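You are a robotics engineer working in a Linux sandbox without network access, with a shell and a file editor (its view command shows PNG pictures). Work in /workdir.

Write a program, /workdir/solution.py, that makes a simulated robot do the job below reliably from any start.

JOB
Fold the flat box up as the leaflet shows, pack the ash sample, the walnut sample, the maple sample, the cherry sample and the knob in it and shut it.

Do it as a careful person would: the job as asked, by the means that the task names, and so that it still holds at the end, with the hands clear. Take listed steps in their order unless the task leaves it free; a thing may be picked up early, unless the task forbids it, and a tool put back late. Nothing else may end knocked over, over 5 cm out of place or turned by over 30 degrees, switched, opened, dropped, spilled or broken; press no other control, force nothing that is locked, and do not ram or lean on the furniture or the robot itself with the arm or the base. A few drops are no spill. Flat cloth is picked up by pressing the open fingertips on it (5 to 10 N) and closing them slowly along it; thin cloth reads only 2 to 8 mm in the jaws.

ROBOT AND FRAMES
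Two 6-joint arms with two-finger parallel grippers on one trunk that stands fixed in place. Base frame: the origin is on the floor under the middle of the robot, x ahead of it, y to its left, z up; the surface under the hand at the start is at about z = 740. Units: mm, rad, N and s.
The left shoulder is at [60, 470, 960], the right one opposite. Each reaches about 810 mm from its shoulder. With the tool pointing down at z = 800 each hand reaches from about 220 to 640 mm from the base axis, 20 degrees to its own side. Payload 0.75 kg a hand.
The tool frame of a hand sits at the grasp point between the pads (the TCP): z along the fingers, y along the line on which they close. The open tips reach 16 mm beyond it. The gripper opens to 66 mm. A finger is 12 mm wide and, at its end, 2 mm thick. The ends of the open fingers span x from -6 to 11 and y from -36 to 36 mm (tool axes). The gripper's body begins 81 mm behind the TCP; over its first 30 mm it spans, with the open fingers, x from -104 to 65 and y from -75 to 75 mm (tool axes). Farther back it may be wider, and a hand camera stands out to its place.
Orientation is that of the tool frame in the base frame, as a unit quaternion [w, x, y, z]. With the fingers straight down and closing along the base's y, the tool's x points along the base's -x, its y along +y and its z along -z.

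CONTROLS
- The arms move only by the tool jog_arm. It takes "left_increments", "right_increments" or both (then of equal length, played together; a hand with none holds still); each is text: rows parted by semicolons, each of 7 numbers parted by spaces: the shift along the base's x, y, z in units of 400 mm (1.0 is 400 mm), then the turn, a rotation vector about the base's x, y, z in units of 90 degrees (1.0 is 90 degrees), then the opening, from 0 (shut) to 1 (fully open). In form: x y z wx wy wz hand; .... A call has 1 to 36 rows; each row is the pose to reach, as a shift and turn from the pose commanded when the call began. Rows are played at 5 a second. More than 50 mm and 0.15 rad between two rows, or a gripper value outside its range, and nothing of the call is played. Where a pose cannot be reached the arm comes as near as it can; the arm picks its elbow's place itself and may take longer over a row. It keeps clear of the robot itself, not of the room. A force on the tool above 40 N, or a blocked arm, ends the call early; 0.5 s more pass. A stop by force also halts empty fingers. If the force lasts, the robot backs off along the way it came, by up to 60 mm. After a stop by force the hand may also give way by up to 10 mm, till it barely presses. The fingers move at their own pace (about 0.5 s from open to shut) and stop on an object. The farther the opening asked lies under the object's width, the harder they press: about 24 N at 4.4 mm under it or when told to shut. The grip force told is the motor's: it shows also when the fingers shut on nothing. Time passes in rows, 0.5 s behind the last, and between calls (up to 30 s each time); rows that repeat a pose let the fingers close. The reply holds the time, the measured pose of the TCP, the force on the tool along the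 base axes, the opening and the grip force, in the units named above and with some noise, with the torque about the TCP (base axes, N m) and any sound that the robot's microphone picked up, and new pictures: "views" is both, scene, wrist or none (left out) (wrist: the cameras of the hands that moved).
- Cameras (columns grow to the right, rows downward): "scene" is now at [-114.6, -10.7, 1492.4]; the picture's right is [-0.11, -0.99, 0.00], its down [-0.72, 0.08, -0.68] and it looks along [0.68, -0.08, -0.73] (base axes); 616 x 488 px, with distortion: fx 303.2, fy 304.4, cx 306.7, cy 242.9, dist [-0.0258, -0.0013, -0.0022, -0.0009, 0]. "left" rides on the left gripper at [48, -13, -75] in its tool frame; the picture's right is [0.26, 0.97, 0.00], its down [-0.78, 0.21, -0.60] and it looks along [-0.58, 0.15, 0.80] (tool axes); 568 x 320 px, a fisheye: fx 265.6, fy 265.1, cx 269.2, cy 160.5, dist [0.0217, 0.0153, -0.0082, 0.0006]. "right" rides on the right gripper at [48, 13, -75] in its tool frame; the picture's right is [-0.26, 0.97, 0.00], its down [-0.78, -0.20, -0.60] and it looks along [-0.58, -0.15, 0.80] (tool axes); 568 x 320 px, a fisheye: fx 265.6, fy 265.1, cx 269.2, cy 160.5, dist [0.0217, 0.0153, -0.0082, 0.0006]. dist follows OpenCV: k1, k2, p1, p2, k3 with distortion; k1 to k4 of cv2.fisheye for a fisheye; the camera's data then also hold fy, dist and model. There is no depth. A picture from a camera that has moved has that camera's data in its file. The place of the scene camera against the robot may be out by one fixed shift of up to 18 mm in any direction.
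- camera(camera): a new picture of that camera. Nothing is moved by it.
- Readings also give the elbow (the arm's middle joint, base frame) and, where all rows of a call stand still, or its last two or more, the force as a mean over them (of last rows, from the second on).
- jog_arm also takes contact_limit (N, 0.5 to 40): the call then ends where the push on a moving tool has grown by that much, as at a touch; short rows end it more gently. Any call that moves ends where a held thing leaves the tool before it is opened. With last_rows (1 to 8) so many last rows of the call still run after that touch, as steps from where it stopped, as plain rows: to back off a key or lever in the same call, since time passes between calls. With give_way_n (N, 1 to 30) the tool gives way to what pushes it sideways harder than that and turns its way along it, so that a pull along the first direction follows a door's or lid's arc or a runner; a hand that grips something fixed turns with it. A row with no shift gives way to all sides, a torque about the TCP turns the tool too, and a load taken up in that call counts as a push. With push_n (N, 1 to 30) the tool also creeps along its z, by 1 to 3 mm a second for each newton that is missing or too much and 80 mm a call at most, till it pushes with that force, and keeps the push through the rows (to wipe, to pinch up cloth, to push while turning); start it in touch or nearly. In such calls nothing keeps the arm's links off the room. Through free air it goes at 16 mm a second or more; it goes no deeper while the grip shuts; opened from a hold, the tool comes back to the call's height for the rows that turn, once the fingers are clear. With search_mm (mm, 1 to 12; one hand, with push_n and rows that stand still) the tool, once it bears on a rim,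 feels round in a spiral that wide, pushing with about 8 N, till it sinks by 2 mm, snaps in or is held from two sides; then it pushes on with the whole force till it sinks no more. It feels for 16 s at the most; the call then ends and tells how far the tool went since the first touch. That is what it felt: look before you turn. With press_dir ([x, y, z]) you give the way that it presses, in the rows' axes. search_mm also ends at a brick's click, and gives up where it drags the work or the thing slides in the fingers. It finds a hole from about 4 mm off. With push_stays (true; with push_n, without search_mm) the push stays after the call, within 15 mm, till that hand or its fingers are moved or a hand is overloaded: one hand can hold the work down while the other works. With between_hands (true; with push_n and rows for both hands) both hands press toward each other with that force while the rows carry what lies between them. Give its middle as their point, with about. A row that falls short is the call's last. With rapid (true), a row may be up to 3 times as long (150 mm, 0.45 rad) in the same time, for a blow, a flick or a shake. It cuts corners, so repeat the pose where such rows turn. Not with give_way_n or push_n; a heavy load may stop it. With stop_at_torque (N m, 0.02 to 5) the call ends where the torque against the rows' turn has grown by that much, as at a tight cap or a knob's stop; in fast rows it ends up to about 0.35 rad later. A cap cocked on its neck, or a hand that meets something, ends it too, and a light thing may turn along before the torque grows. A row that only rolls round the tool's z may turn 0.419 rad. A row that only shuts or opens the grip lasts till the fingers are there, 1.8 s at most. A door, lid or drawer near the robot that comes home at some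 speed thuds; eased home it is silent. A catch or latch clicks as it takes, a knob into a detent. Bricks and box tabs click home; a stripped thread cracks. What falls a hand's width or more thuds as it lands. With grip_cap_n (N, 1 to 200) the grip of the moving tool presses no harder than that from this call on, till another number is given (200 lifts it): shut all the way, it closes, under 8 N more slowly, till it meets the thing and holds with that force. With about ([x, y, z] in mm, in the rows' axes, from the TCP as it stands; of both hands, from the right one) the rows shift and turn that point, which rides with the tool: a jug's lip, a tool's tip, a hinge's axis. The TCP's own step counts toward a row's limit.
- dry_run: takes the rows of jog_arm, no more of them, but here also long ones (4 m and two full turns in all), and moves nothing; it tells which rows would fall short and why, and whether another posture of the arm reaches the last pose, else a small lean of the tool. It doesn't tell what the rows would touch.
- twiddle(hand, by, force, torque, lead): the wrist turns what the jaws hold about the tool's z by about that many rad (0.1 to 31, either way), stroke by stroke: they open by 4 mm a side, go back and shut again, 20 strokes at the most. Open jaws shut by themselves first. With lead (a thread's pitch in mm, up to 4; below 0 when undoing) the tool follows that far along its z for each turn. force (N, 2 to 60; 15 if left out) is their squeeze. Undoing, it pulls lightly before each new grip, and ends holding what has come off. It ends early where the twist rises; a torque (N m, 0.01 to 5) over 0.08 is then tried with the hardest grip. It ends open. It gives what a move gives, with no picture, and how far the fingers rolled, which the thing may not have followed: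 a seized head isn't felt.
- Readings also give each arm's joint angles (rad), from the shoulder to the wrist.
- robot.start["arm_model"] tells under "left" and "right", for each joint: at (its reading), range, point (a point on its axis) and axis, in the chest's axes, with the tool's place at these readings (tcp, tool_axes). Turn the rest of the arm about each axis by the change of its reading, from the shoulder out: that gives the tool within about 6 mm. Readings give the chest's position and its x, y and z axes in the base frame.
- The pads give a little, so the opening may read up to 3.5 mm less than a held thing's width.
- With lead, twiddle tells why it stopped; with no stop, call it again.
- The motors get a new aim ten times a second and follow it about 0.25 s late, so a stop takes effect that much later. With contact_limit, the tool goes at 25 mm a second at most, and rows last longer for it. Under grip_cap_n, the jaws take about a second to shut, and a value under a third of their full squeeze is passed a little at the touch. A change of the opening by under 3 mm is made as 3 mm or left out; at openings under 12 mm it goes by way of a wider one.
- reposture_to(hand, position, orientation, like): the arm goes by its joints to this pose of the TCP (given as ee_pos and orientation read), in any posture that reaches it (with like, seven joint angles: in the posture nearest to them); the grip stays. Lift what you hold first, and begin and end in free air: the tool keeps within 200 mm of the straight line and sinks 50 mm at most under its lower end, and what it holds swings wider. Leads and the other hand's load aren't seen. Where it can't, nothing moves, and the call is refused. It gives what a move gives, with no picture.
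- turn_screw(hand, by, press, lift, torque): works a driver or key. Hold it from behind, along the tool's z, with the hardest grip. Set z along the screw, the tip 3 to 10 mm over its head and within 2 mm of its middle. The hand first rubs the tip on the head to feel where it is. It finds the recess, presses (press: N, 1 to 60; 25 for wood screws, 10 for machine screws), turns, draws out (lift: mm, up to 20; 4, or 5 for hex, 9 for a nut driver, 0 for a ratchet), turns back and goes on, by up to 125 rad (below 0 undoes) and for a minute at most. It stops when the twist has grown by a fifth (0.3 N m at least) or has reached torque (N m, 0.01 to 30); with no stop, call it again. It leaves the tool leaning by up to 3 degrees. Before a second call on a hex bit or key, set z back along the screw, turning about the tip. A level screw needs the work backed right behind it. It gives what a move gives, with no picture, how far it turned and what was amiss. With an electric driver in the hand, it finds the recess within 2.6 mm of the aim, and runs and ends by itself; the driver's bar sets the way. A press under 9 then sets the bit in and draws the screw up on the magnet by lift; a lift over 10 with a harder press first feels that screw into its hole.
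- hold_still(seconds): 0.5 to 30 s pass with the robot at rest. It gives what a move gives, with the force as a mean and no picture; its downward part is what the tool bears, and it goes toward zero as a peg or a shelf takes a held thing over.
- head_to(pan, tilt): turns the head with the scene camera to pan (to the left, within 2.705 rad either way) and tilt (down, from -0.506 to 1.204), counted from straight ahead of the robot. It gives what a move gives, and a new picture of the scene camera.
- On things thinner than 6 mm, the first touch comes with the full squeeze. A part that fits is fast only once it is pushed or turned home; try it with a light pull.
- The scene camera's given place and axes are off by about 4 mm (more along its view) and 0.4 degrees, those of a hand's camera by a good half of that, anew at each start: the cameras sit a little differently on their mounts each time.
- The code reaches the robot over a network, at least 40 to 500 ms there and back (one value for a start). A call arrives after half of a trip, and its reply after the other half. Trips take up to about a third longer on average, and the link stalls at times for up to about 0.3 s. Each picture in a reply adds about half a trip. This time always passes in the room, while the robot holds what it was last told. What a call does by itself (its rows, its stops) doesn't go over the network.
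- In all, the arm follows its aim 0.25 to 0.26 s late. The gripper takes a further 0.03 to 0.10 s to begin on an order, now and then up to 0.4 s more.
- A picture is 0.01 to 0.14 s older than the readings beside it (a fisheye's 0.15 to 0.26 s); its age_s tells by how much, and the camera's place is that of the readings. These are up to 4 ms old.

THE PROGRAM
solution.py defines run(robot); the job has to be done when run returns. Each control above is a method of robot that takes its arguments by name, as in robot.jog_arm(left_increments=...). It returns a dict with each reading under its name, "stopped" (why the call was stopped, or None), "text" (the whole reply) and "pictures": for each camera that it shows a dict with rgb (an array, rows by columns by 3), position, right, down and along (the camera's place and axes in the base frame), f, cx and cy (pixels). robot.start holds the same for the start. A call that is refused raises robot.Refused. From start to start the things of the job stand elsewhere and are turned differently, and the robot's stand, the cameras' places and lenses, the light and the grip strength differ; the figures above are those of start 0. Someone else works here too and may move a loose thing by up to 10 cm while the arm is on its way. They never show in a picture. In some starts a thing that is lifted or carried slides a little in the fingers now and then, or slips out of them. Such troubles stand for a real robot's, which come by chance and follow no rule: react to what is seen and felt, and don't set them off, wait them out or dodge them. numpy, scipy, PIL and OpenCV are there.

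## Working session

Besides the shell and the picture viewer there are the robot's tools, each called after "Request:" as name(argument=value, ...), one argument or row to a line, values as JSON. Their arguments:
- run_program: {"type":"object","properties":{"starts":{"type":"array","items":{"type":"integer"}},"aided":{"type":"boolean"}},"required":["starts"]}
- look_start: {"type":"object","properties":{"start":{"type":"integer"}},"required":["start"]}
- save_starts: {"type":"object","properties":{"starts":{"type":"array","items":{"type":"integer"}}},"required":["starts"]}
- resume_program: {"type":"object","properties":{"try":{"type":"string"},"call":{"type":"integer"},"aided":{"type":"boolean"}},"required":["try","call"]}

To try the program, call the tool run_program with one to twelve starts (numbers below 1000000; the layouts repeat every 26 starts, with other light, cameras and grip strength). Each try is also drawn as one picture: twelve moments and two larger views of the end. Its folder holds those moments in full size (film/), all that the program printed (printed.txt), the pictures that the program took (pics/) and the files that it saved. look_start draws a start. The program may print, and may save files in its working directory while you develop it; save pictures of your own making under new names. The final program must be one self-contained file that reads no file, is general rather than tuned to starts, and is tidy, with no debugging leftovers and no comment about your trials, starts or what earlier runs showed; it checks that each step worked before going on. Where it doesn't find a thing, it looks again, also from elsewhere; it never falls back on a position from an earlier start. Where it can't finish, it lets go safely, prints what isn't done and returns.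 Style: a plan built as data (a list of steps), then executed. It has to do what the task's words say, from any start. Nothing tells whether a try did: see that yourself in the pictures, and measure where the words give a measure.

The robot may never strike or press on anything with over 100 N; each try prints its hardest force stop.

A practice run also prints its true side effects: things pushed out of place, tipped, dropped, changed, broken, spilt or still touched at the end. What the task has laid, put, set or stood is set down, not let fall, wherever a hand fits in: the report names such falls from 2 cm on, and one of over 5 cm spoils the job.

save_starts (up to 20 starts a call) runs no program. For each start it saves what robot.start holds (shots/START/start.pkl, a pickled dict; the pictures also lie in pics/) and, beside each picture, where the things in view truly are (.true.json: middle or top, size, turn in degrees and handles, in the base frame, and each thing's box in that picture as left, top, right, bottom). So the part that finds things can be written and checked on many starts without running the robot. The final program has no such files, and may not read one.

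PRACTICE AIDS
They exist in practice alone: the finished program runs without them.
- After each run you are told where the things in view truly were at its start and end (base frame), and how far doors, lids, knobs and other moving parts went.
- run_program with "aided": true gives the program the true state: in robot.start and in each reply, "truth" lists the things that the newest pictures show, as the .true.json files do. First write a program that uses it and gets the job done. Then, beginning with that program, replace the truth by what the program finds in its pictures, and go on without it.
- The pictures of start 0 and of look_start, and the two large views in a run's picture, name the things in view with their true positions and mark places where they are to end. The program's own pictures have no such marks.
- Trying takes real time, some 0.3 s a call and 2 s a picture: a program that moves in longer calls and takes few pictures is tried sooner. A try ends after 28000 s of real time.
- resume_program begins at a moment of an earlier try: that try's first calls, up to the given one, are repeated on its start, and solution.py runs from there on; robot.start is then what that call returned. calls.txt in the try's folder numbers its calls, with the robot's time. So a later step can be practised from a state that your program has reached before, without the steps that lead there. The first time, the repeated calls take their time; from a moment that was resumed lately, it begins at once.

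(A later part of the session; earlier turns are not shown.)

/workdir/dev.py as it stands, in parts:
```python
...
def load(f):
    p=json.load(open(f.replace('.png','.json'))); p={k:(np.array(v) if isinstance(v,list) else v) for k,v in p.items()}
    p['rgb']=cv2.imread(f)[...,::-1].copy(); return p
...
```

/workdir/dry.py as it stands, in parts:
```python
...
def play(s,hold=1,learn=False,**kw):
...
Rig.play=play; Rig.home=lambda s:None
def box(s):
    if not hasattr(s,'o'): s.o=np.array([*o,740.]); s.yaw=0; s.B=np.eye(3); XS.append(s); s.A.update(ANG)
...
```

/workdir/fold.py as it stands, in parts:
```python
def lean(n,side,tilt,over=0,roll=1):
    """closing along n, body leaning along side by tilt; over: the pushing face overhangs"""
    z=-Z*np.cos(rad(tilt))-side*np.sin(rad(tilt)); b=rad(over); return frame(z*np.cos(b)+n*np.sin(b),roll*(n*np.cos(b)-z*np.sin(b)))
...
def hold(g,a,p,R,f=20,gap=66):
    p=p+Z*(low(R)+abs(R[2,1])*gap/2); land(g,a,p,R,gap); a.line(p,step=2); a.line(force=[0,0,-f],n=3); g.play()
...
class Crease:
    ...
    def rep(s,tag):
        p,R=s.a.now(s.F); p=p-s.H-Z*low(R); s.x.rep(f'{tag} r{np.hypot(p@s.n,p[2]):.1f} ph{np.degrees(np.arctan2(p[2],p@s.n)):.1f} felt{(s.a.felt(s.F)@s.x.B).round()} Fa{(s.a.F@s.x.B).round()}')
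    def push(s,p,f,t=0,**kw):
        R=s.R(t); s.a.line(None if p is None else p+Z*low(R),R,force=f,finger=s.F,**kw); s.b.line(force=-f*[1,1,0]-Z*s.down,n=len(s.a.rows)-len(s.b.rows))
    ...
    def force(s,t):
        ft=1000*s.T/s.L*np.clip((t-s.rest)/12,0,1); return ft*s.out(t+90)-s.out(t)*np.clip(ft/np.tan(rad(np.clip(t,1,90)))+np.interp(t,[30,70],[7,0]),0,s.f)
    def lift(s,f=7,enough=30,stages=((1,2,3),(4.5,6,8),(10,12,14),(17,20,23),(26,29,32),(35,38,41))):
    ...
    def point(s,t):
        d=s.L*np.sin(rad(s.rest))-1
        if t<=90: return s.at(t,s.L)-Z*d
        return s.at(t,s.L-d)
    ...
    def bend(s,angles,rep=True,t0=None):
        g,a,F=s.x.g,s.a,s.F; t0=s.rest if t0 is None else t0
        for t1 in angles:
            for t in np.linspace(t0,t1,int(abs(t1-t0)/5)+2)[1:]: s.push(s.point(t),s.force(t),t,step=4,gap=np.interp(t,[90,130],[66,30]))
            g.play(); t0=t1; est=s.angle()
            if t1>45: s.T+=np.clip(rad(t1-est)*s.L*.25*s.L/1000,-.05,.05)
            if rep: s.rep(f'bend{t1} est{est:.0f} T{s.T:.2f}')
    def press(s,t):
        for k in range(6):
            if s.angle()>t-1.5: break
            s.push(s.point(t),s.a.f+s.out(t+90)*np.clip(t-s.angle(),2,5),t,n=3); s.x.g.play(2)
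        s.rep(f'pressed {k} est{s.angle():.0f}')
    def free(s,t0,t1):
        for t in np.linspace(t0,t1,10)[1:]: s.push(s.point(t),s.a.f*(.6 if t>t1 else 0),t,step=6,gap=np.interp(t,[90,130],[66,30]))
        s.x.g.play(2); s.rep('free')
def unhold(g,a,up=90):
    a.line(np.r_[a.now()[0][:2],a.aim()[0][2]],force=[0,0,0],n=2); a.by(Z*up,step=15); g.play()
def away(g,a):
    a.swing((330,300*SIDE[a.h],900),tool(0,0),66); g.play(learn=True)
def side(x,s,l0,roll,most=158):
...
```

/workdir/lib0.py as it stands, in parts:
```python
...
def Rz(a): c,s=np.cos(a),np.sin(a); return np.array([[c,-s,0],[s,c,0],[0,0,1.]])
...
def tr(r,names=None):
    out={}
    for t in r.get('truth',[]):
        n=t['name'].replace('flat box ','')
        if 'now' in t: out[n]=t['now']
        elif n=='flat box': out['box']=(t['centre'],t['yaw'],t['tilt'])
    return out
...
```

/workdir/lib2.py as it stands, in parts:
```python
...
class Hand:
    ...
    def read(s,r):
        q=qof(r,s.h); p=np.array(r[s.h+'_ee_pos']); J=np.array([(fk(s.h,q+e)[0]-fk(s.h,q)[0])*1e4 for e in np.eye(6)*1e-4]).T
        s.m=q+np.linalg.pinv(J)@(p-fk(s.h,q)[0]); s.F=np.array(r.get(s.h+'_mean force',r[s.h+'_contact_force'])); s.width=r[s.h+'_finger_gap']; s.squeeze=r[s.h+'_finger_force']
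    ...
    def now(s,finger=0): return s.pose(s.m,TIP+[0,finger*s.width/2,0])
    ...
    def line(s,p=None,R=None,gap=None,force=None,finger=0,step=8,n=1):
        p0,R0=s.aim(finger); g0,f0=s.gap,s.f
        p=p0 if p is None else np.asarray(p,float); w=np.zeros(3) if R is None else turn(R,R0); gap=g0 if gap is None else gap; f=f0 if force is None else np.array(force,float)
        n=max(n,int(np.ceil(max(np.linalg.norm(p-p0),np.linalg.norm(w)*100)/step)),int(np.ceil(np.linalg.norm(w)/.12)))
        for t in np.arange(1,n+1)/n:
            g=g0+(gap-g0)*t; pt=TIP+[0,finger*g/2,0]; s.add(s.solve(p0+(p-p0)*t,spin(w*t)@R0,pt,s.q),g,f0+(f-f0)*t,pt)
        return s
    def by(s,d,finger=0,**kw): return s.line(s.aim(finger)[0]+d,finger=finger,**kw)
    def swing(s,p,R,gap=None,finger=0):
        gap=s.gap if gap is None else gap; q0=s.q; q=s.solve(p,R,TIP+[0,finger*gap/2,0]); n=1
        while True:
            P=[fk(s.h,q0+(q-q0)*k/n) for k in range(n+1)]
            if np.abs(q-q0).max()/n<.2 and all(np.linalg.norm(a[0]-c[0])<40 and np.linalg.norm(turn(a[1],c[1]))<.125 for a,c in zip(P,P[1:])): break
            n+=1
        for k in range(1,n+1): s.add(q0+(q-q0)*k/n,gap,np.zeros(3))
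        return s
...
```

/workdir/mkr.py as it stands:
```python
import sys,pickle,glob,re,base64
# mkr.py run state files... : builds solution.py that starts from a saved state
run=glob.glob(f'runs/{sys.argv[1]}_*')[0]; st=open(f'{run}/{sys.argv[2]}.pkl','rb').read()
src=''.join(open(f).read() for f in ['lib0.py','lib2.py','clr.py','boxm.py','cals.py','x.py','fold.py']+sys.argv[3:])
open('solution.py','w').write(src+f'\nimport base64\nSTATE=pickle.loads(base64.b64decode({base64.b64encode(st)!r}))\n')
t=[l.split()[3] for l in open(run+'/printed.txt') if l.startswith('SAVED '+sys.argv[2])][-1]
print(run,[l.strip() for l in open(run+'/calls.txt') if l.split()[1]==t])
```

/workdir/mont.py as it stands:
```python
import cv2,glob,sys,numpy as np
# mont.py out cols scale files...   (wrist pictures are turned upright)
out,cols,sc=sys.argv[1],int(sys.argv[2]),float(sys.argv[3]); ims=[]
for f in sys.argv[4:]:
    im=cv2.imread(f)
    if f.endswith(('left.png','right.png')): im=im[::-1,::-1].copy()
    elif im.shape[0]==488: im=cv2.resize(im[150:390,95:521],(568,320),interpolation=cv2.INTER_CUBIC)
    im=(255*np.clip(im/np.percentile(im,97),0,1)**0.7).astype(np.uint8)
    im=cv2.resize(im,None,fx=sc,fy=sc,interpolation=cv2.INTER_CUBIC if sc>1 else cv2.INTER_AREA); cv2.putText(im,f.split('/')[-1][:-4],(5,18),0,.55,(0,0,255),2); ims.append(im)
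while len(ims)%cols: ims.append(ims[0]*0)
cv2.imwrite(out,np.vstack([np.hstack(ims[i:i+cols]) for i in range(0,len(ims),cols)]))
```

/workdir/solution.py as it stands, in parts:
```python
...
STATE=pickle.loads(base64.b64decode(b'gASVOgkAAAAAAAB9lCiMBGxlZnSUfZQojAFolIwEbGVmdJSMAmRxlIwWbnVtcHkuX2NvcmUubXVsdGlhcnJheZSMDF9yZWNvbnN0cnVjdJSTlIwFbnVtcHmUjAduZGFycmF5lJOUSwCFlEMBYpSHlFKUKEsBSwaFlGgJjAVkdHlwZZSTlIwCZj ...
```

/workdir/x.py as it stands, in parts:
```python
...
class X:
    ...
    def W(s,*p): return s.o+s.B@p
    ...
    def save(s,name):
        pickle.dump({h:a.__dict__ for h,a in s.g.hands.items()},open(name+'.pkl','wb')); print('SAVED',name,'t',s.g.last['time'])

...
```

View /workdir/pics/m.png

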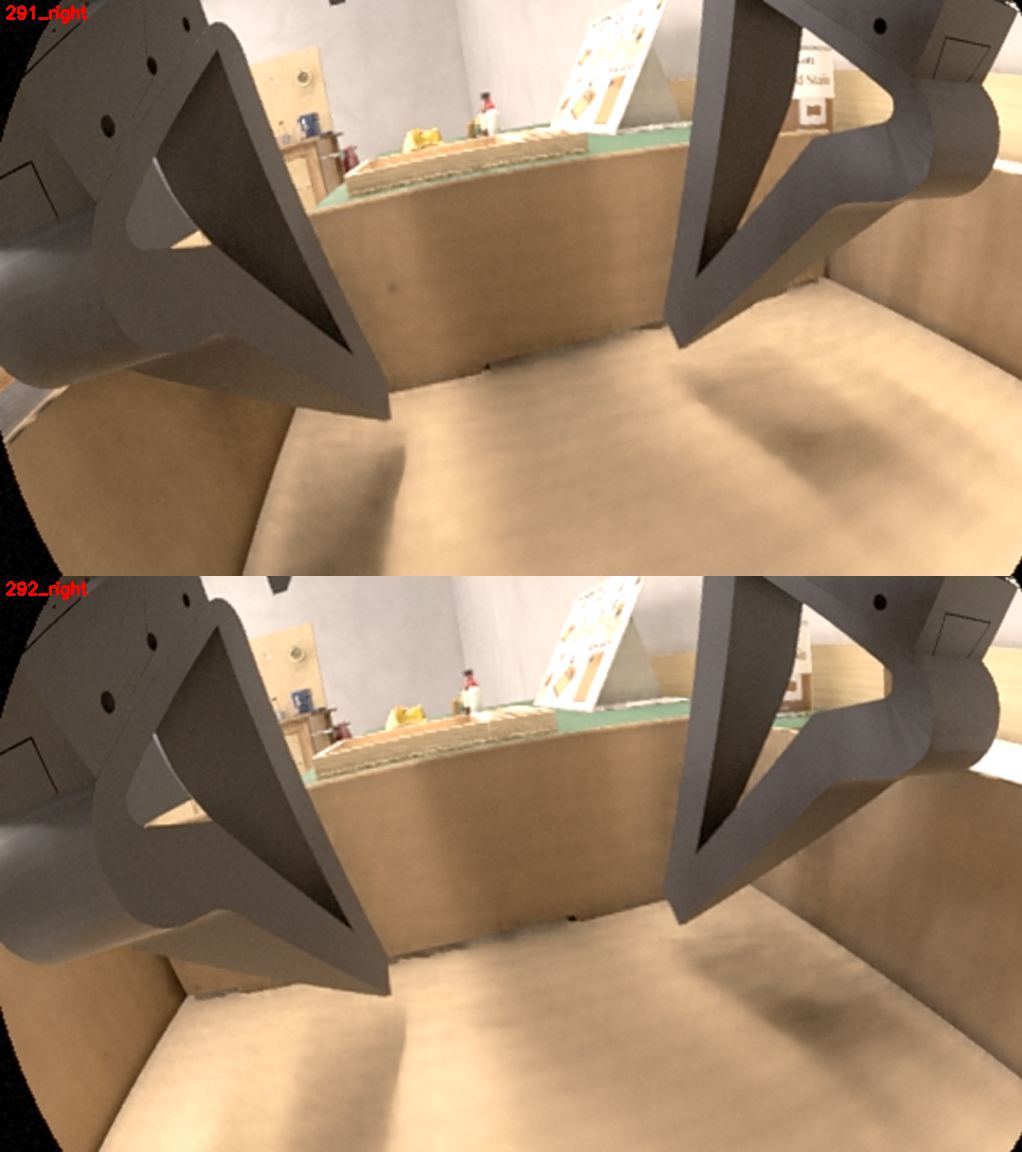

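```bash
cd /workdir && cat > e14.py <<'EOF'
def run(robot):
    x=X(robot,21,STATE); g=x.g; r=g.right; l=g.left; U,V=x.B[:,0],x.B[:,1]; x.touch=('fw','top','in')
    R=lean(V,U,0,5,1)
    l.line(x.W(0,90,70),R,gap=35); g.play(learn=True); l.line(x.W(0,90,12)); g.play(learn=True); l.line(x.W(0,90,7),step=3); g.play(learn=True); x.rep('in',l)
    for gap in (0,0):
        l.line(gap=gap,n=2); g.play(3); x.rep(f'pinch {gap}',l); print(g.last['text'].split('head pan')[1])
    l.line(gap=35,n=3); g.play(2); x.rep('open',l); l.by(Z*70,step=15); g.play(); x.rep('up',l); x.save('s8')
EOF
python3 mkr.py 035 s7 e14.py && python3 dry.py 413,36 Ns=88,Fs=88,fw=90,Nbe=90,Fbe=90 | tail -4
```

```text
runs/035_start21 ['228 513.7 s jog_arm']
, tilt: [0.094, 0.866]
, tilt: [0.094, 0.866]
dry ok
```

Request:
resume_program(
  try="035_start21",
  call=228,
  aided=true,
)

```text
start 21: the program ran to its end; ended at 527 s after 8 calls; force stops 0; side effects: sample box is still touched; picture: runs/038_start21/film.png
truly, at the start (base frame, mm): flat box middle [431.0, -215.0, 741.0], turned -179.0 degrees; ash sample middle [331.0, 35.0, 749.0], turned -56.0 degrees; flat box inside top [432.0, -216.0, 743.0], turned -179.0 degrees; walnut sample middle [426.0, 51.0, 749.0], turned -94.0 degrees; maple sample middle [598.0, 55.0, 749.0], turned -74.0 degrees; cherry sample middle [415.0, 126.0, 749.0], turned -91.0 degrees; knob middle [515.0, 127.0, 754.0], turned -86.0 degrees; flat box right front ear middle [313.0, -98.0, 741.0], turned to -0.0 degrees (shut 90.0, open 0.0); flat box front wall middle [430.0, -97.0, 741.0], turned to -0.0 degrees (shut 90.0, open 0.0); flat box wall top middle [430.0, -68.0, 741.0], turned to -0.0 degrees (shut 90.0,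 open 0.0); flat box right side middle [314.0, -216.0, 741.0], turned to 0.0 degrees (shut 90.0, open 0.0); flat box inner wall middle [429.0, -40.0, 741.0], turned to -0.0 degrees (shut 90.0, open 0.0); flat box left front ear middle [547.0, -96.0, 741.0], turned to -0.0 degrees (shut 90.0, open 0.0); flat box right back ear middle [316.0, -333.0, 741.0], turned to 0.0 degrees (shut 90.0, open 0.0); flat box left side middle [549.0, -213.0, 741.0], turned to 0.0 degrees (shut 90.0, open 0.0); flat box back wall middle [433.0, -332.0, 741.0], turned to -0.0 degrees (shut 90.0, open 0.0)
truly, at the end (base frame, mm): flat box middle [413.0, 36.0, 741.0], turned 179.0 degrees; ash sample middle [472.0, 310.0, 749.0], turned -180.0 degrees; flat box inside top [413.0, 35.0, 743.0], turned 179.0 degrees; walnut sample middle [541.0, 305.0, 749.0], turned 179.0 degrees; maple sample middle [607.0, 306.0, 749.0], turned 179.0 degrees; cherry sample middle [333.0, 308.0, 749.0], turned 179.0 degrees; knob middle [404.0, 305.0, 754.0], turned -139.0 degrees; flat box wall top middle [414.0, 125.0, 794.0], turned to 69.5 degrees (shut 90.0, open 0.0); flat box inner wall middle [414.0, 121.0, 770.0], turned to 108.8 degrees (shut 90.0, open 0.0); flat box front wall middle [414.0, 128.0, 767.0], turned to 89.8 degrees (shut 90.0, open 0.0); flat box back wall middle [411.0, -81.0, 741.0], turned to 0.0 degrees (shut 90.0, open 0.0); flat box left back ear middle [474.0, -52.0, 767.0], turned to 90.9 degrees (shut 90.0, open 0.0); flat box right back ear middle [349.0, -50.0, 767.0], turned to 92.7 degrees (shut 90.0, open 0.0); flat box left front ear middle [476.0, 124.0, 767.0], turned to 89.6 degrees (shut 90.0, open 0.0); flat box right front ear middle [352.0, 125.0, 767.0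], turned to 89.6 degrees (shut 90.0, open 0.0); flat box left side middle [504.0, 35.0, 767.0], turned to 90.4 degrees (shut 90.0, open 0.0)
truly, parts that move: flat box right front ear turns from 90 (shut) to 0 (open) degrees: -0 at the start, -0 to 89.8 on the way, 89.6 at the end; flat box front wall turns from 90 (shut) to 0 (open) degrees: -0 at the start, -0 to 90.3 on the way, 89.8 at the end; flat box wall top turns from 90 (shut) to 0 (open) degrees: -0 at the start, -0 to 69.8 on the way, 69.5 at the end; flat box right side turns from 90 (shut) to 0 (open) degrees: 0 at the start, 0 to 0 on the way, 0 at the end; flat box inner wall turns from 90 (shut) to 0 (open) degrees: -0 at the start, -0 to 110.3 on the way, 108.8 at the end; flat box left front ear turns from 90 (shut) to 0 (open) degrees: -0 at the start, -0 to 89.8 on the way, 89.6 at the end; flat box right back ear turns from 90 (shut) to 0 (open) degrees: 0 at the start, 0 to 92.7 on the way, 92.7 at the end; flat box left side turns from 90 (shut) to 0 (open) degrees: 0 at the start, 0 to 90.4 on the way, 90.4 at the end
in l[-0.5 89.3  6.8] F[1. 0. 2.] g35.2/0.1 box [413, 36, 741] 179  fw=90 in=108 top=70 Ffe=90 Nfe=90 Fbe=91 Nbe=93 Fs=90
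pinch 0 l[-2.2 88.4  5.6] F[-0. -1.  1.] g8.6/31.3 box [413, 36, 741] 179  in=110
, tilt: [0.094, 0.866]
pinch 0 l[-2.2 88.4  5.6] F[-0. -1.  0.] g8.6/30.7 box [413, 36, 741] 179  
, tilt: [0.094, 0.866]
open l[-2.4 91.8  5.1] F[-1.  1.  5.] g34.4/0.1 box [413, 36, 741] 179  
up l[-1.5 89.4 73.4] F[-0. -1. -1.] g35.0/0.0 box [413, 36, 741] 179  
SAVED s8 t 526.8
```

```bash
cd /workdir && cat > e14.py <<'EOF'
def run(robot):
    x=X(robot,21,STATE); g=x.g; r=g.right; l=g.left; U,V=x.B[:,0],x.B[:,1]; x.touch=('fw','top','in')
    R=lean(V,U,0,3,1)
    l.line(x.W(0,89,70),R,gap=35); g.play(learn=True); l.line(x.W(0,89,22)); g.play(learn=True); l.line(x.W(0,89,16),step=3); g.play(learn=True); x.rep('in',l)
    l.line(gap=0,n=2); g.play(5,grip_cap_n=12); x.rep(f'pinch',l)
    for f in (5,10,15,20,25):
        l.line(l.now()[0],force=[0,0,-f],n=2); g.play(2); x.rep(f'press {f}',l); print(tr(g.last))
        if l.now()[0][2]<747: break
    l.line(l.now()[0],force=[0,0,0],n=2)
    l.line(gap=35,n=3); g.play(2,grip_cap_n=200); x.rep('open',l); l.by(Z*70,step=15); g.play(); x.rep('up',l); x.save('s8')
EOF
python3 mkr.py 035 s7 e14.py && python3 dry.py 413,36 Ns=88,Fs=88,fw=90,Nbe=90,Fbe=90 | tail -1
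```

```text
runs/035_start21 ['228 513.7 s jog_arm']
dry ok
```

Request:
resume_program(
  try="035_start21",
  call=228,
  aided=true,
)

```text
start 21: the program ran to its end; ended at 534 s after 12 calls; force stops 0; side effects: sample box is still touched; picture: runs/039_start21/film.png
truly, at the start (base frame, mm): flat box middle [431.0, -215.0, 741.0], turned -179.0 degrees; ash sample middle [331.0, 35.0, 749.0], turned -56.0 degrees; flat box inside top [432.0, -216.0, 743.0], turned -179.0 degrees; walnut sample middle [426.0, 51.0, 749.0], turned -94.0 degrees; maple sample middle [598.0, 55.0, 749.0], turned -74.0 degrees; cherry sample middle [415.0, 126.0, 749.0], turned -91.0 degrees; knob middle [515.0, 127.0, 754.0], turned -86.0 degrees; flat box right front ear middle [313.0, -98.0, 741.0], turned to -0.0 degrees (shut 90.0, open 0.0); flat box front wall middle [430.0, -97.0, 741.0], turned to -0.0 degrees (shut 90.0, open 0.0); flat box wall top middle [430.0, -68.0, 741.0], turned to -0.0 degrees (shut 90.0, open 0.0); flat box right side middle [314.0, -216.0, 741.0], turned to 0.0 degrees (shut 90.0, open 0.0); flat box inner wall middle [429.0, -40.0, 741.0], turned to -0.0 degrees (shut 90.0, open 0.0); flat box left front ear middle [547.0, -96.0, 741.0], turned to -0.0 degrees (shut 90.0, open 0.0); flat box right back ear middle [316.0, -333.0, 741.0], turned to 0.0 degrees (shut 90.0, open 0.0); flat box left side middle [549.0, -213.0, 741.0], turned to 0.0 degrees (shut 90.0, open 0.0); flat box back wall middle [433.0, -332.0, 741.0], turned to -0.0 degrees (shut 90.0, open 0.0)
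truly, at the end (base frame, mm): flat box middle [413.0, 36.0, 741.0], turned 179.0 degrees; ash sample middle [472.0, 310.0, 749.0], turned -180.0 degrees; flat box inside top [413.0, 34.0, 743.0], turned 179.0 degrees; walnut sample middle [541.0, 305.0, 749.0], turned 179.0 degrees; maple sample middle [607.0, 306.0, 749.0], turned 179.0 degrees; cherry sample middle [333.0, 308.0, 749.0], turned 179.0 degrees; knob middle [404.0, 305.0, 754.0], turned -139.0 degrees; flat box wall top middle [414.0, 124.0, 793.0], turned to 79.5 degrees (shut 90.0, open 0.0); flat box inner wall middle [414.0, 120.0, 769.0], turned to 99.5 degrees (shut 90.0, open 0.0); flat box front wall middle [414.0, 128.0, 767.0], turned to 89.5 degrees (shut 90.0, open 0.0); flat box back wall middle [411.0, -82.0, 742.0], turned to 0.0 degrees (shut 90.0, open 0.0); flat box left back ear middle [474.0, -53.0, 767.0], turned to 90.9 degrees (shut 90.0, open 0.0); flat box right back ear middle [349.0, -50.0, 767.0], turned to 92.7 degrees (shut 90.0, open 0.0); flat box right front ear middle [352.0, 125.0, 767.0], turned to 89.6 degrees (shut 90.0, open 0.0); flat box left front ear middle [476.0, 123.0, 767.0], turned to 89.6 degrees (shut 90.0, open 0.0); flat box left side middle [504.0, 35.0, 767.0], turned to 90.4 degrees (shut 90.0, open 0.0)
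truly, parts that move: flat box right front ear turns from 90 (shut) to 0 (open) degrees: -0 at the start, -0 to 89.8 on the way, 89.6 at the end; flat box front wall turns from 90 (shut) to 0 (open) degrees: -0 at the start, -0 to 90.3 on the way, 89.5 at the end; flat box wall top turns from 90 (shut) to 0 (open) degrees: -0 at the start, -0 to 79.6 on the way, 79.5 at the end; flat box right side turns from 90 (shut) to 0 (open) degrees: 0 at the start, 0 to 0 on the way, 0 at the end; flat box inner wall turns from 90 (shut) to 0 (open) degrees: -0 at the start, -0 to 109.4 on the way, 99.5 at the end; flat box left front ear turns from 90 (shut) to 0 (open) degrees: -0 at the start, -0 to 89.8 on the way, 89.6 at the end; flat box right back ear turns from 90 (shut) to 0 (open) degrees: 0 at the start, 0 to 92.7 on the way, 92.7 at the end; flat box left side turns from 90 (shut) to 0 (open) degrees: 0 at the start, 0 to 90.4 on the way, 90.4 at the end
in l[-0.3 89.5 16.3] F[1. 0. 1.] g35.2/0.1 box [413, 36, 741] 179  fw=90 in=108 top=70 Ffe=90 Nfe=90 Fbe=91 Nbe=93 Fs=90
pinch l[-3.4 87.7 13.1] F[-0. -0.  2.] g8.8/13.4 box [413, 36, 741] 179  
press 5 l[-3.4 87.6 13. ] F[ 2.  0. 11.] g8.8/13.4 box [413, 36, 741] 179  top=71
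{'box': ([413.0, 36.0, 741.0], 179.0, 0), 'inner wall': 108.7, 'front wall': 90.3, 'wall top': 71.4, 'left front ear': 89.8, 'right front ear': 89.8, 'back wall': 0.0, 'left back ear': 90.9, 'right back ear': 92.7, 'left side': 90.4}
press 10 l[-3.5 87.7 12.5] F[ 2. -1. 13.] g8.8/13.5 box [413, 36, 741] 179  in=104 top=76
{'box': ([413.0, 36.0, 741.0], 179.0, 0), 'inner wall': 104.1, 'front wall': 90.3, 'wall top': 76.3, 'left front ear': 89.8, 'right front ear': 89.8, 'back wall': 0.0, 'left back ear': 90.9, 'right back ear': 92.7, 'left side': 90.4}
   >> heard: click, click
press 15 l[-3.5 87.7 12.1] F[ 2. -1. 16.] g8.8/13.0 box [413, 36, 741] 179  in=101 top=80
{'box': ([413.0, 36.0, 741.0], 179.0, 0), 'inner wall': 100.9, 'front wall': 90.3, 'wall top': 79.6, 'left front ear': 89.8, 'right front ear': 89.8, 'back wall': 0.0, 'left back ear': 90.9, 'right back ear': 92.7, 'left side': 90.4}
press 20 l[-3.4 87.6 10.2] F[ 2. -1. 19.] g8.8/13.6 box [413, 36, 741] 179  
{'box': ([413.0, 36.0, 741.0], 179.0, 0), 'inner wall': 100.9, 'front wall': 90.3, 'wall top': 79.6, 'left front ear': 89.8, 'right front ear': 89.8, 'back wall': 0.0, 'left back ear': 90.9, 'right back ear': 92.7, 'left side': 90.4}
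press 25 l[-4.6 87.6  3.5] F[ 2. -1. 20.] g8.8/13.2 box [413, 36, 741] 179  
{'box': ([413.0, 36.0, 741.0], 179.0, 0), 'front wall': 90.3, 'inner wall': 100.8, 'wall top': 79.6, 'right front ear': 89.8, 'left front ear': 89.8, 'back wall': 0.0, 'left back ear': 90.9, 'right back ear': 92.7, 'left side': 90.4}
open l[-4.2 93.8  4.3] F[-1.  4. 12.] g33.2/0.0 box [413, 36, 741] 179  
up l[-6.7 89.3 69.9] F[-1.  1. -3.] g34.6/0.0 box [413, 36, 741] 179  
SAVED s8 t 534.1
```

```bash
cd /workdir
cat >> fold.py <<'EOF'
def lidpart(x,n,most,l0=0,l1=30,roll=1):
    g=x.g; r,l=g.right,g.left; U,V=x.B[:,0],x.B[:,1]; x.touch=(n,); h=(l.now()[0]-x.o)@x.B
    if n=='flap': c=Crease(x,n,(h[0],-316),(0,-1),41.8,r,lambda t:lean(-V,-U,l0,-3,roll),l,.13)
    else: s=1 if n=='Fw' else -1; c=Crease(x,n,(87*s,h[1]-15),(s,0),42.3,r,lambda t:lean(s*U,-V,np.interp(t,[50,90],[l0,l1]),-3,roll),l,.13)
    if not c.lift(): raise RuntimeError('lift')
    c.bend([c.rest+1,25,35,45,55,65,78,90,105,120],rep=False); c.bend([(120+most)/2,most],t0=120,rep=False); c.press(most); c.free(most,.6*(most-12)-20); x.A[n]=.6*(most-12)
    r.by(Z*60,step=15); g.play(); x.touch=()
EOF
cat > e14.py <<'EOF'
def run(robot):
    x=X(robot,21,STATE); g=x.g; r=g.right; l=g.left; U,V=x.B[:,0],x.B[:,1]; x.touch=('fw','top','in')
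    R=lean(U,V,0,0,1); p=x.W(0,86,54)
    l.swing(p+Z*30,R,66); g.play(learn=True); l.line(p+Z*5); g.play(learn=True); l.line(p,step=2); l.line(force=[0,0,-15],n=2); g.play(2); x.rep('top',l)
    l.by(Z*30,force=[0,0,0],step=10); g.play(); unhold(g,r); away(g,r); x.box()
    R=lean(V,U,0,0,1); p=x.W(0,88,25); l.swing(p+Z*50,R,40); g.play(learn=True); l.line(p); l.line(gap=0,n=3); g.play(2)
    o=(420,110); T=Rz(rad(-x.yaw)); l.line(np.r_[o,740]+T@(p-x.o),T@R,step=10); x.o=np.r_[o,740.]; x.yaw=0; x.B=np.eye(3); g.play(learn=True); l.line(n=2); l.line(gap=35,n=3); l.by(Z*70,step=15); g.play(); x.box(); x.rep('carried',l); x.touch=()
    U,V=x.B[:,0],x.B[:,1]
    hold(g,l,x.W(-30,-205,3),lean(U,V,40,0,1),gap=40); x.box(); x.save('s9')
    lidpart(x,'Fw',146,12,roll=1); x.box(); unhold(g,l,20)
    hold(g,l,x.W(25,-205,3),lean(U,V,40,0,1),gap=20); x.box()
    r.by(Z*40-V*60,step=20); g.play()
    lidpart(x,'Nw',146,0,roll=-1); x.box(); x.save('s10')
    lidpart(x,'flap',160,0,roll=1); x.box(); x.save('s11')
EOF
python3 mkr.py 039 s8 e14.py && python3 dry.py 413,36 Ns=88,Fs=88,fw=90,Nbe=90,Fbe=90,top=90,Nfe=90,Ffe=90 | tail -n +19
```

```text
runs/039_start21 ['240 534.1 s jog_arm']
bend<lidpart<run:12 clearance 7
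bend<lidpart<run:12 left body near Fbe 0
free<lidpart<run:12 clearance 7
free<lidpart<run:12 left body near Fbe 0
lidpart<run:12 clearance 5
land<lift<lidpart<run:13 clearance 1
lift<lidpart<run:13 left body near Fbe 0
bend<lidpart<run:13 left body near Fbe 0
bend<lidpart<run:13 clearance 1
free<lidpart<run:13 clearance 1
free<lidpart<run:13 left body near Fbe 0
lidpart<run:13 clearance 19
```

```bash
cd /workdir && python3 - <<'EOF'
s=open('fold.py').read()
s=s.replace("lambda t:lean(-V,-U,l0,-3,roll)","lambda t:lean(-V,-U,l0,np.interp(t,[90,130],[-3,-30]),roll)")
s=s.replace("s.push(s.point(t),s.force(t),t,step=4,gap=np.interp(t,[90,130],[66,30]))","s.push(s.point(t),s.force(t),t,step=4,gap=np.interp(t,[60,100],[66,30]))").replace("t,step=6,gap=np.interp(t,[90,130],[66,30]))","t,step=6,gap=np.interp(t,[60,100],[66,30]))")
open('fold.py','w').write(s)
s=open('e14.py').read()
s=s[:s.index("    hold(g,l,x.W(-30")]+'''    hold(g,l,x.W(-30,-200,3),lean(U,V,38,0,-1),gap=40); x.box(); x.save('s9')
    lidpart(x,'Fw',146,12,roll=1); x.box(); away(g,r); unhold(g,l,20)
    hold(g,l,x.W(35,-200,3),lean(U,V,38,0,-1),gap=20); x.box()
    lidpart(x,'Nw',146,0,roll=-1); x.box(); away(g,r); unhold(g,l,20); x.save('s10')
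    hold(g,l,x.W(0,-190,3),lean(U,V,38,0,-1),gap=40); x.box()
    lidpart(x,'flap',160,0,roll=1); x.box(); x.save('s11')
'''
open('e14.py','w').write(s)
s=open('dry.py').read()
s=s.replace("def box(s):","G['print']=lambda *a,**k:None\ndef box(s):")
open('dry.py','w').write(s)
EOF
sed -i 's/a.swing((330,300\*SIDE\[a.h\],900),tool(0,0),66)/a.swing((330,330*SIDE[a.h],900),tool(0,0),66)/' fold.py
python3 mkr.py 039 s8 e14.py && python3 dry.py 413,36 Ns=88,Fs=88,fw=90,Nbe=90,Fbe=90,top=90,Nfe=90,Ffe=90
```

```text
runs/039_start21 ['240 534.1 s jog_arm']
FAIL right joint limit [ 420.  -190.9  771.9] [ 0.5  0.5  1.8  0.5  0.7 -3.1] [('run', ''), ('lidpart', ''), ('bend', ''), ('push', '')]
hold<run:10 near limit left ([0.81, 1.17, 0.76, 0.65, 0.8, 2.06], [0.81, 1.17, 0.76, 0.65, 0.8, 2.07])
lift<lidpart<run:11 near limit left ([0.81, 1.17, 0.76, 0.65, 0.8, 2.06], [0.81, 1.17, 0.76, 0.65, 0.8, 2.06])
bend<lidpart<run:11 near limit left ([0.81, 1.17, 0.76, 0.65, 0.8, 2.06], [0.81, 1.17, 0.76, 0.65, 0.8, 2.06])
bend<lidpart<run:11 clearance 17
free<lidpart<run:11 clearance 20
free<lidpart<run:11 near limit left ([0.81, 1.17, 0.76, 0.65, 0.8, 2.06], [0.81, 1.17, 0.76, 0.65, 0.8, 2.06])
unhold<run:11 near limit left ([0.81, 1.13, 0.76, 0.64, 0.8, 2.06], [0.81, 1.17, 0.77, 0.65, 0.82, 2.09])
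```

```bash
cd /workdir && sed -i "s/lidpart(x,'flap',160,0,roll=1)/lidpart(x,'flap',160,0,roll=-1)/; s/o=(420,110)/o=(420,122)/; s/lean(U,V,38,0,-1)/lean(U,V,40,0,-1)/g" e14.py && python3 mkr.py 039 s8 e14.py && python3 dry.py 413,36 Ns=88,Fs=88,fw=90,Nbe=90,Fbe=90,top=90,Nfe=90,Ffe=90
```

```text
runs/039_start21 ['240 534.1 s jog_arm']
dry ok
hold<run:8 left body near Nbe 10
lift<lidpart<run:9 left body near Nbe 10
bend<lidpart<run:9 left body near Nbe 10
free<lidpart<run:9 left body near Nbe 10
unhold<run:9 left body near Nbe 10
hold<run:10 left body near Fbe 10
lift<lidpart<run:11 left body near Fbe 10
bend<lidpart<run:11 left body near Fbe 10
bend<lidpart<run:11 clearance 18
free<lidpart<run:11 clearance 22
free<lidpart<run:11 left body near Fbe 10
unhold<run:11 left body near Fbe 10
```

Request:
resume_program(
  try="039_start21",
  call=240,
  aided=true,
)

```text
start 21: the program ran to its end; ended at 741 s after 113 calls; force stops 0; side effects: sample box lid is still touched; picture: runs/040_start21/film.png
truly, at the start (base frame, mm): flat box middle [431.0, -215.0, 741.0], turned -179.0 degrees; ash sample middle [331.0, 35.0, 749.0], turned -56.0 degrees; flat box inside top [432.0, -216.0, 743.0], turned -179.0 degrees; walnut sample middle [426.0, 51.0, 749.0], turned -94.0 degrees; maple sample middle [598.0, 55.0, 749.0], turned -74.0 degrees; cherry sample middle [415.0, 126.0, 749.0], turned -91.0 degrees; knob middle [515.0, 127.0, 754.0], turned -86.0 degrees; flat box right front ear middle [313.0, -98.0, 741.0], turned to -0.0 degrees (shut 90.0, open 0.0); flat box front wall middle [430.0, -97.0, 741.0], turned to -0.0 degrees (shut 90.0, open 0.0); flat box wall top middle [430.0, -68.0, 741.0], turned to -0.0 degrees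 (shut 90.0, open 0.0); flat box right side middle [314.0, -216.0, 741.0], turned to 0.0 degrees (shut 90.0, open 0.0); flat box inner wall middle [429.0, -40.0, 741.0], turned to -0.0 degrees (shut 90.0, open 0.0); flat box left front ear middle [547.0, -96.0, 741.0], turned to -0.0 degrees (shut 90.0, open 0.0); flat box right back ear middle [316.0, -333.0, 741.0], turned to 0.0 degrees (shut 90.0, open 0.0); flat box left side middle [549.0, -213.0, 741.0], turned to 0.0 degrees (shut 90.0, open 0.0); flat box back wall middle [433.0, -332.0, 741.0], turned to -0.0 degrees (shut 90.0, open 0.0)
truly, at the end (base frame, mm): flat box middle [422.0, 125.0, 742.0], turned 179.0 degrees; ash sample middle [472.0, 310.0, 749.0], turned -180.0 degrees; flat box inside top [422.0, 123.0, 743.0], turned 179.0 degrees; maple sample middle [607.0, 306.0, 749.0], turned 179.0 degrees; cherry sample middle [333.0, 308.0, 749.0], turned 179.0 degrees; knob middle [404.0, 305.0, 754.0], turned -139.0 degrees; flat box lid middle [418.0, -105.0, 741.0], turned to 0.0 degrees (shut 90.0, open 0.0); flat box back wall middle [420.0, 7.0, 741.0], turned to -0.0 degrees (shut 90.0, open 0.0); flat box lid flap middle [416.0, -194.0, 762.0], turned to 82.6 degrees (shut 90.0, open 0.0); flat box left lid wing middle [511.0, -110.0, 761.0], turned to 72.7 degrees (shut 90.0, open 0.0); flat box right lid wing middle [326.0, -106.0, 761.0], turned to 74.9 degrees (shut 90.0, open 0.0); flat box left back ear middle [483.0, 36.0, 767.0], turned to 90.8 degrees (shut 90.0, open 0.0); flat box right back ear middle [358.0, 39.0, 767.0], turned to 92.5 degrees (shut 90.0, open 0.0); flat box left side middle [513.0, 123.0, 767.0], turned to 90.3 degrees (shut 90.0, open 0.0); flat box right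 side middle [331.0, 126.0, 767.0], turned to 90.2 degrees (shut 90.0, open 0.0); flat box inner wall middle [424.0, 209.0, 768.0], turned to 90.9 degrees (shut 90.0, open 0.0)
truly, parts that move: flat box right front ear turns from 90 (shut) to 0 (open) degrees: -0 at the start, -0 to 89.9 on the way, 89.6 at the end; flat box front wall turns from 90 (shut) to 0 (open) degrees: -0 at the start, -0 to 90.3 on the way, 89.4 at the end; flat box wall top turns from 90 (shut) to 0 (open) degrees: -0 at the start, -0 to 89.5 on the way, 88.3 at the end; flat box right side turns from 90 (shut) to 0 (open) degrees: 0 at the start, 0 to 90.3 on the way, 90.2 at the end; flat box inner wall turns from 90 (shut) to 0 (open) degrees: -0 at the start, -0 to 109.4 on the way, 90.9 at the end; flat box left front ear turns from 90 (shut) to 0 (open) degrees: -0 at the start, -0 to 89.9 on the way, 89.6 at the end; flat box right back ear turns from 90 (shut) to 0 (open) degrees: 0 at the start, 0 to 92.7 on the way, 92.5 at the end; flat box left side turns from 90 (shut) to 0 (open) degrees: 0 at the start, 0 to 90.4 on the way, 90.3 at the end
top l[ 0.9 87.8 54.4] F[ 0. -0. 18.] g65.6/0.0 box [413, 36, 741] 179  top=89 in=90 fw=90 Ffe=90 Fbe=91 Nbe=93 Nfe=90 Fs=90
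carried l[-0.6 87.6 95.9] F[ 1.  1. -2.] g35.4/0.0 box [422, 124, 742] 180  Ns=90
SAVED s9 t 572.9
edge r42.1 ph-2.4 felt[-11.  -1.  -2.] Fa[19.  2. -1.] box [422, 124, 742] 179  
back r50.5 ph-0.1 felt[ 1.  1. -1.] Fa[-6. -4.  1.] box [423, 124, 742] 179  Fw=15
pressed 0 est146 r31.5 ph143.6 felt[-1.  2. -5.] Fa[6. 3. 2.] box [423, 124, 742] 179  Fw=142
free r34.3 ph47.3 felt[ 1.  1. -1.] Fa[-5. -3.  1.] box [423, 124, 742] 179  Fw=73
edge r42.3 ph-2.8 felt[10.  1. -3.] Fa[-20.  -2.   5.] box [423, 124, 742] 179  
back r48.8 ph1.1 felt[-0. -0. -0.] Fa[1. 1. 2.] box [423, 124, 742] 179  Nw=12
pressed 0 est145 r32.8 ph141.9 felt[ 3.  1. -5.] Fa[-5. -1.  5.] box [423, 124, 742] 179  Nw=143
free r35.2 ph54.1 felt[ 0.  2. -2.] Fa[-2. -4.  1.] box [423, 124, 742] 179  Nw=75
SAVED s10 t 686.1
edge r44.4 ph-2.7 felt[ 1. 11. -4.] Fa[ -2. -21.  10.] box [422, 124, 742] 179  
back r48.8 ph0.8 felt[-1. -1.  1.] Fa[0. 1. 2.] box [422, 124, 742] 179  flap=12
pressed 0 est160 r34.8 ph157.7 felt[-2. -1.  0.] Fa[-3. -3.  4.] box [422, 125, 742] 179  flap=158
free r33.4 ph62.8 felt[-1. -1.  1.] Fa[ 2.  2. -1.] box [422, 125, 742] 179  flap=83
SAVED s11 t 740.5
```

```bash
cd /workdir; ls -t pics | head -40; python3 - <<'EOF'
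import json,glob
for t in json.load(open(glob.glob('shots/21/pics/*scene.true.json')[0])): print(t)
EOF
```

```text
m.png
time_s
things
```

```bash
cd /workdir && python3 - <<'EOF'
import json,glob
for t in json.load(open(glob.glob('shots/21/pics/*scene.true.json')[0]))['things']: print(t)
EOF
ls runs | head -20; ls runs/003*/pics runs/004*/pics | head -60
```

```text
{'name': 'flat box', 'centre': [431.0, -215.0, 741.0], 'size': [183.0, 183.0, 3.0], 'yaw': -179.0, 'tilt': 0, 'foot_top_z': [740.0, 743.0], 'box': [366, 248, 436, 305]}
{'name': 'ash sample', 'centre': [331.0, 35.0, 749.0], 'size': [48.0, 70.0, 18.0], 'yaw': -56.0, 'tilt': 0, 'foot_top_z': [740.0, 758.0], 'box': [297, 282, 325, 311]}
{'name': 'flat box inside', 'top': [432.0, -216.0, 743.0], 'size': [156.0, 146.0], 'yaw': -179.0}
{'name': 'walnut sample', 'centre': [426.0, 51.0, 749.0], 'size': [48.0, 70.0, 18.0], 'yaw': -94.0, 'tilt': 0, 'foot_top_z': [740.0, 758.0], 'box': [298, 256, 318, 280]}
{'name': 'maple sample', 'centre': [598.0, 55.0, 749.0], 'size': [48.0, 70.0, 18.0], 'yaw': -74.0, 'tilt': 0, 'foot_top_z': [740.0, 758.0], 'box': [302, 216, 320, 236]}
{'name': 'cherry sample', 'centre': [415.0, 126.0, 749.0], 'size': [48.0, 70.0, 18.0], 'yaw': -91.0, 'tilt': 0, 'foot_top_z': [740.0, 758.0], 'box': [272, 257, 292, 281]}
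{'name': 'knob', 'centre': [515.0, 127.0, 754.0], 'size': [34.0, 34.0, 27.0], 'yaw': -86.0, 'tilt': 0, 'foot_top_z': [740.0, 767.0], 'box': [281, 236, 292, 248]}
{'name': 'flat box right front ear', 'centre': [313.0, -98.0, 741.0], 'handles': [[317.0, -76.0, 741.0]], 'moves': 'turns', 'axis': [1.0, 0.01, 0.0], 'pivot': [313.0, -128.0, 741.0], 'now': -0.0, 'shut_open': [90.0, 0.0], 'box': [348, 299, 370, 316]}
{'name': 'flat box front wall', 'centre': [430.0, -97.0, 741.0], 'moves': 'turns', 'axis': [1.0, 0.01, 0.0], 'pivot': [430.0, -123.0, 741.0], 'now': -0.0, 'shut_open': [90.0, 0.0], 'box': [349, 247, 369, 300]}
{'name': 'flat box wall top', 'centre': [430.0, -68.0, 741.0], 'moves': 'turns', 'axis': [1.0, 0.01, 0.0], 'pivot': [430.0, -72.0, 741.0], 'now': -0.0, 'shut_open': [90.0, 0.0], 'box': [347, 248, 350, 297]}
{'name': 'flat box right side', 'centre': [314.0, -216.0, 741.0], 'moves': 'turns', 'axis': [-0.01, 1.0, 0.0], 'pivot': [340.0, -216.0, 741.0], 'now': 0.0, 'shut_open': [90.0, 0.0], 'box': [369, 299, 438, 322]}
{'name': 'flat box inner wall', 'centre': [429.0, -40.0, 741.0], 'handles': [[429.0, -23.0, 741.0]], 'moves': 'turns', 'axis': [1.0, 0.01, 0.0], 'pivot': [430.0, -65.0, 741.0], 'now': -0.0, 'shut_open': [90.0, 0.0], 'box': [329, 247, 347, 297]}
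{'name': 'flat box left front ear', 'centre': [547.0, -96.0, 741.0], 'handles': [[537.0, -73.0, 741.0]], 'moves': 'turns', 'axis': [1.0, 0.01, 0.0], 'pivot': [548.0, -125.0, 741.0], 'now': -0.0, 'shut_open': [90.0, 0.0], 'box': [348, 236, 367, 248]}
{'name': 'flat box right back ear', 'centre': [316.0, -333.0, 741.0], 'handles': [[320.0, -355.0, 741.0]], 'moves': 'turns', 'axis': [-1.0, -0.01, 0.0], 'pivot': [315.0, -304.0, 741.0], 'now': 0.0, 'shut_open': [90.0, 0.0], 'box': [435, 305, 459, 322]}
{'name': 'flat box left side', 'centre': [549.0, -213.0, 741.0], 'moves': 'turns', 'axis': [0.01, -1.0, 0.0], 'pivot': [523.0, -214.0, 741.0], 'now': 0.0, 'shut_open': [90.0, 0.0], 'box': [366, 236, 424, 252]}
{'name': 'flat box back wall', 'centre': [433.0, -332.0, 741.0], 'moves': 'turns', 'axis': [-1.0, -0.01, 0.0], 'pivot': [433.0, -306.0, 741.0], 'now': -0.0, 'shut_open': [90.0, 0.0], 'box': [425, 252, 455, 305]}
003_start0
004_start0
005_start0
005_start21
005_start3
006_start21
007_start21
008_start21
009_start21
010_start21
010_start3
011_start21
012_start21
013_start21
014_start21
015_start21
016_start21
017_start21
018_start21
019_start21
runs/003_start0/pics:
000_left.json
000_left.png
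000_right.json
000_right.png
000_scene.json
000_scene.png
001_right.json
001_right.png
002_right.json
002_right.png
004_right.json
004_right.png
005_right.json
005_right.png
006_right.json
006_right.png
008_right.json
008_right.png
009_right.json
009_right.png
010_right.json
010_right.png
010_scene.json
010_scene.png
011_left.json
011_left.png
011_right.json
011_right.png
011_scene.json
011_scene.png

runs/004_start0/pics:
000_left.json
000_left.png
000_right.json
000_right.png
000_scene.json
000_scene.png
001_left.json
001_left.png
001_right.json
001_right.png
001_scene.json
001_scene.png
003_left.json
003_left.png
006_left.json
006_left.png
007_right.json
007_right.png
008_left.json
008_left.png
011_left.json
011_left.png
013_left.json
013_left.png
```

```bash
cd /workdir && python3 mont.py pics/m.png 3 0.6 runs/003_start0/pics/0{04,05,06,08,09,10}_right.png
```

```text
(no output)
```

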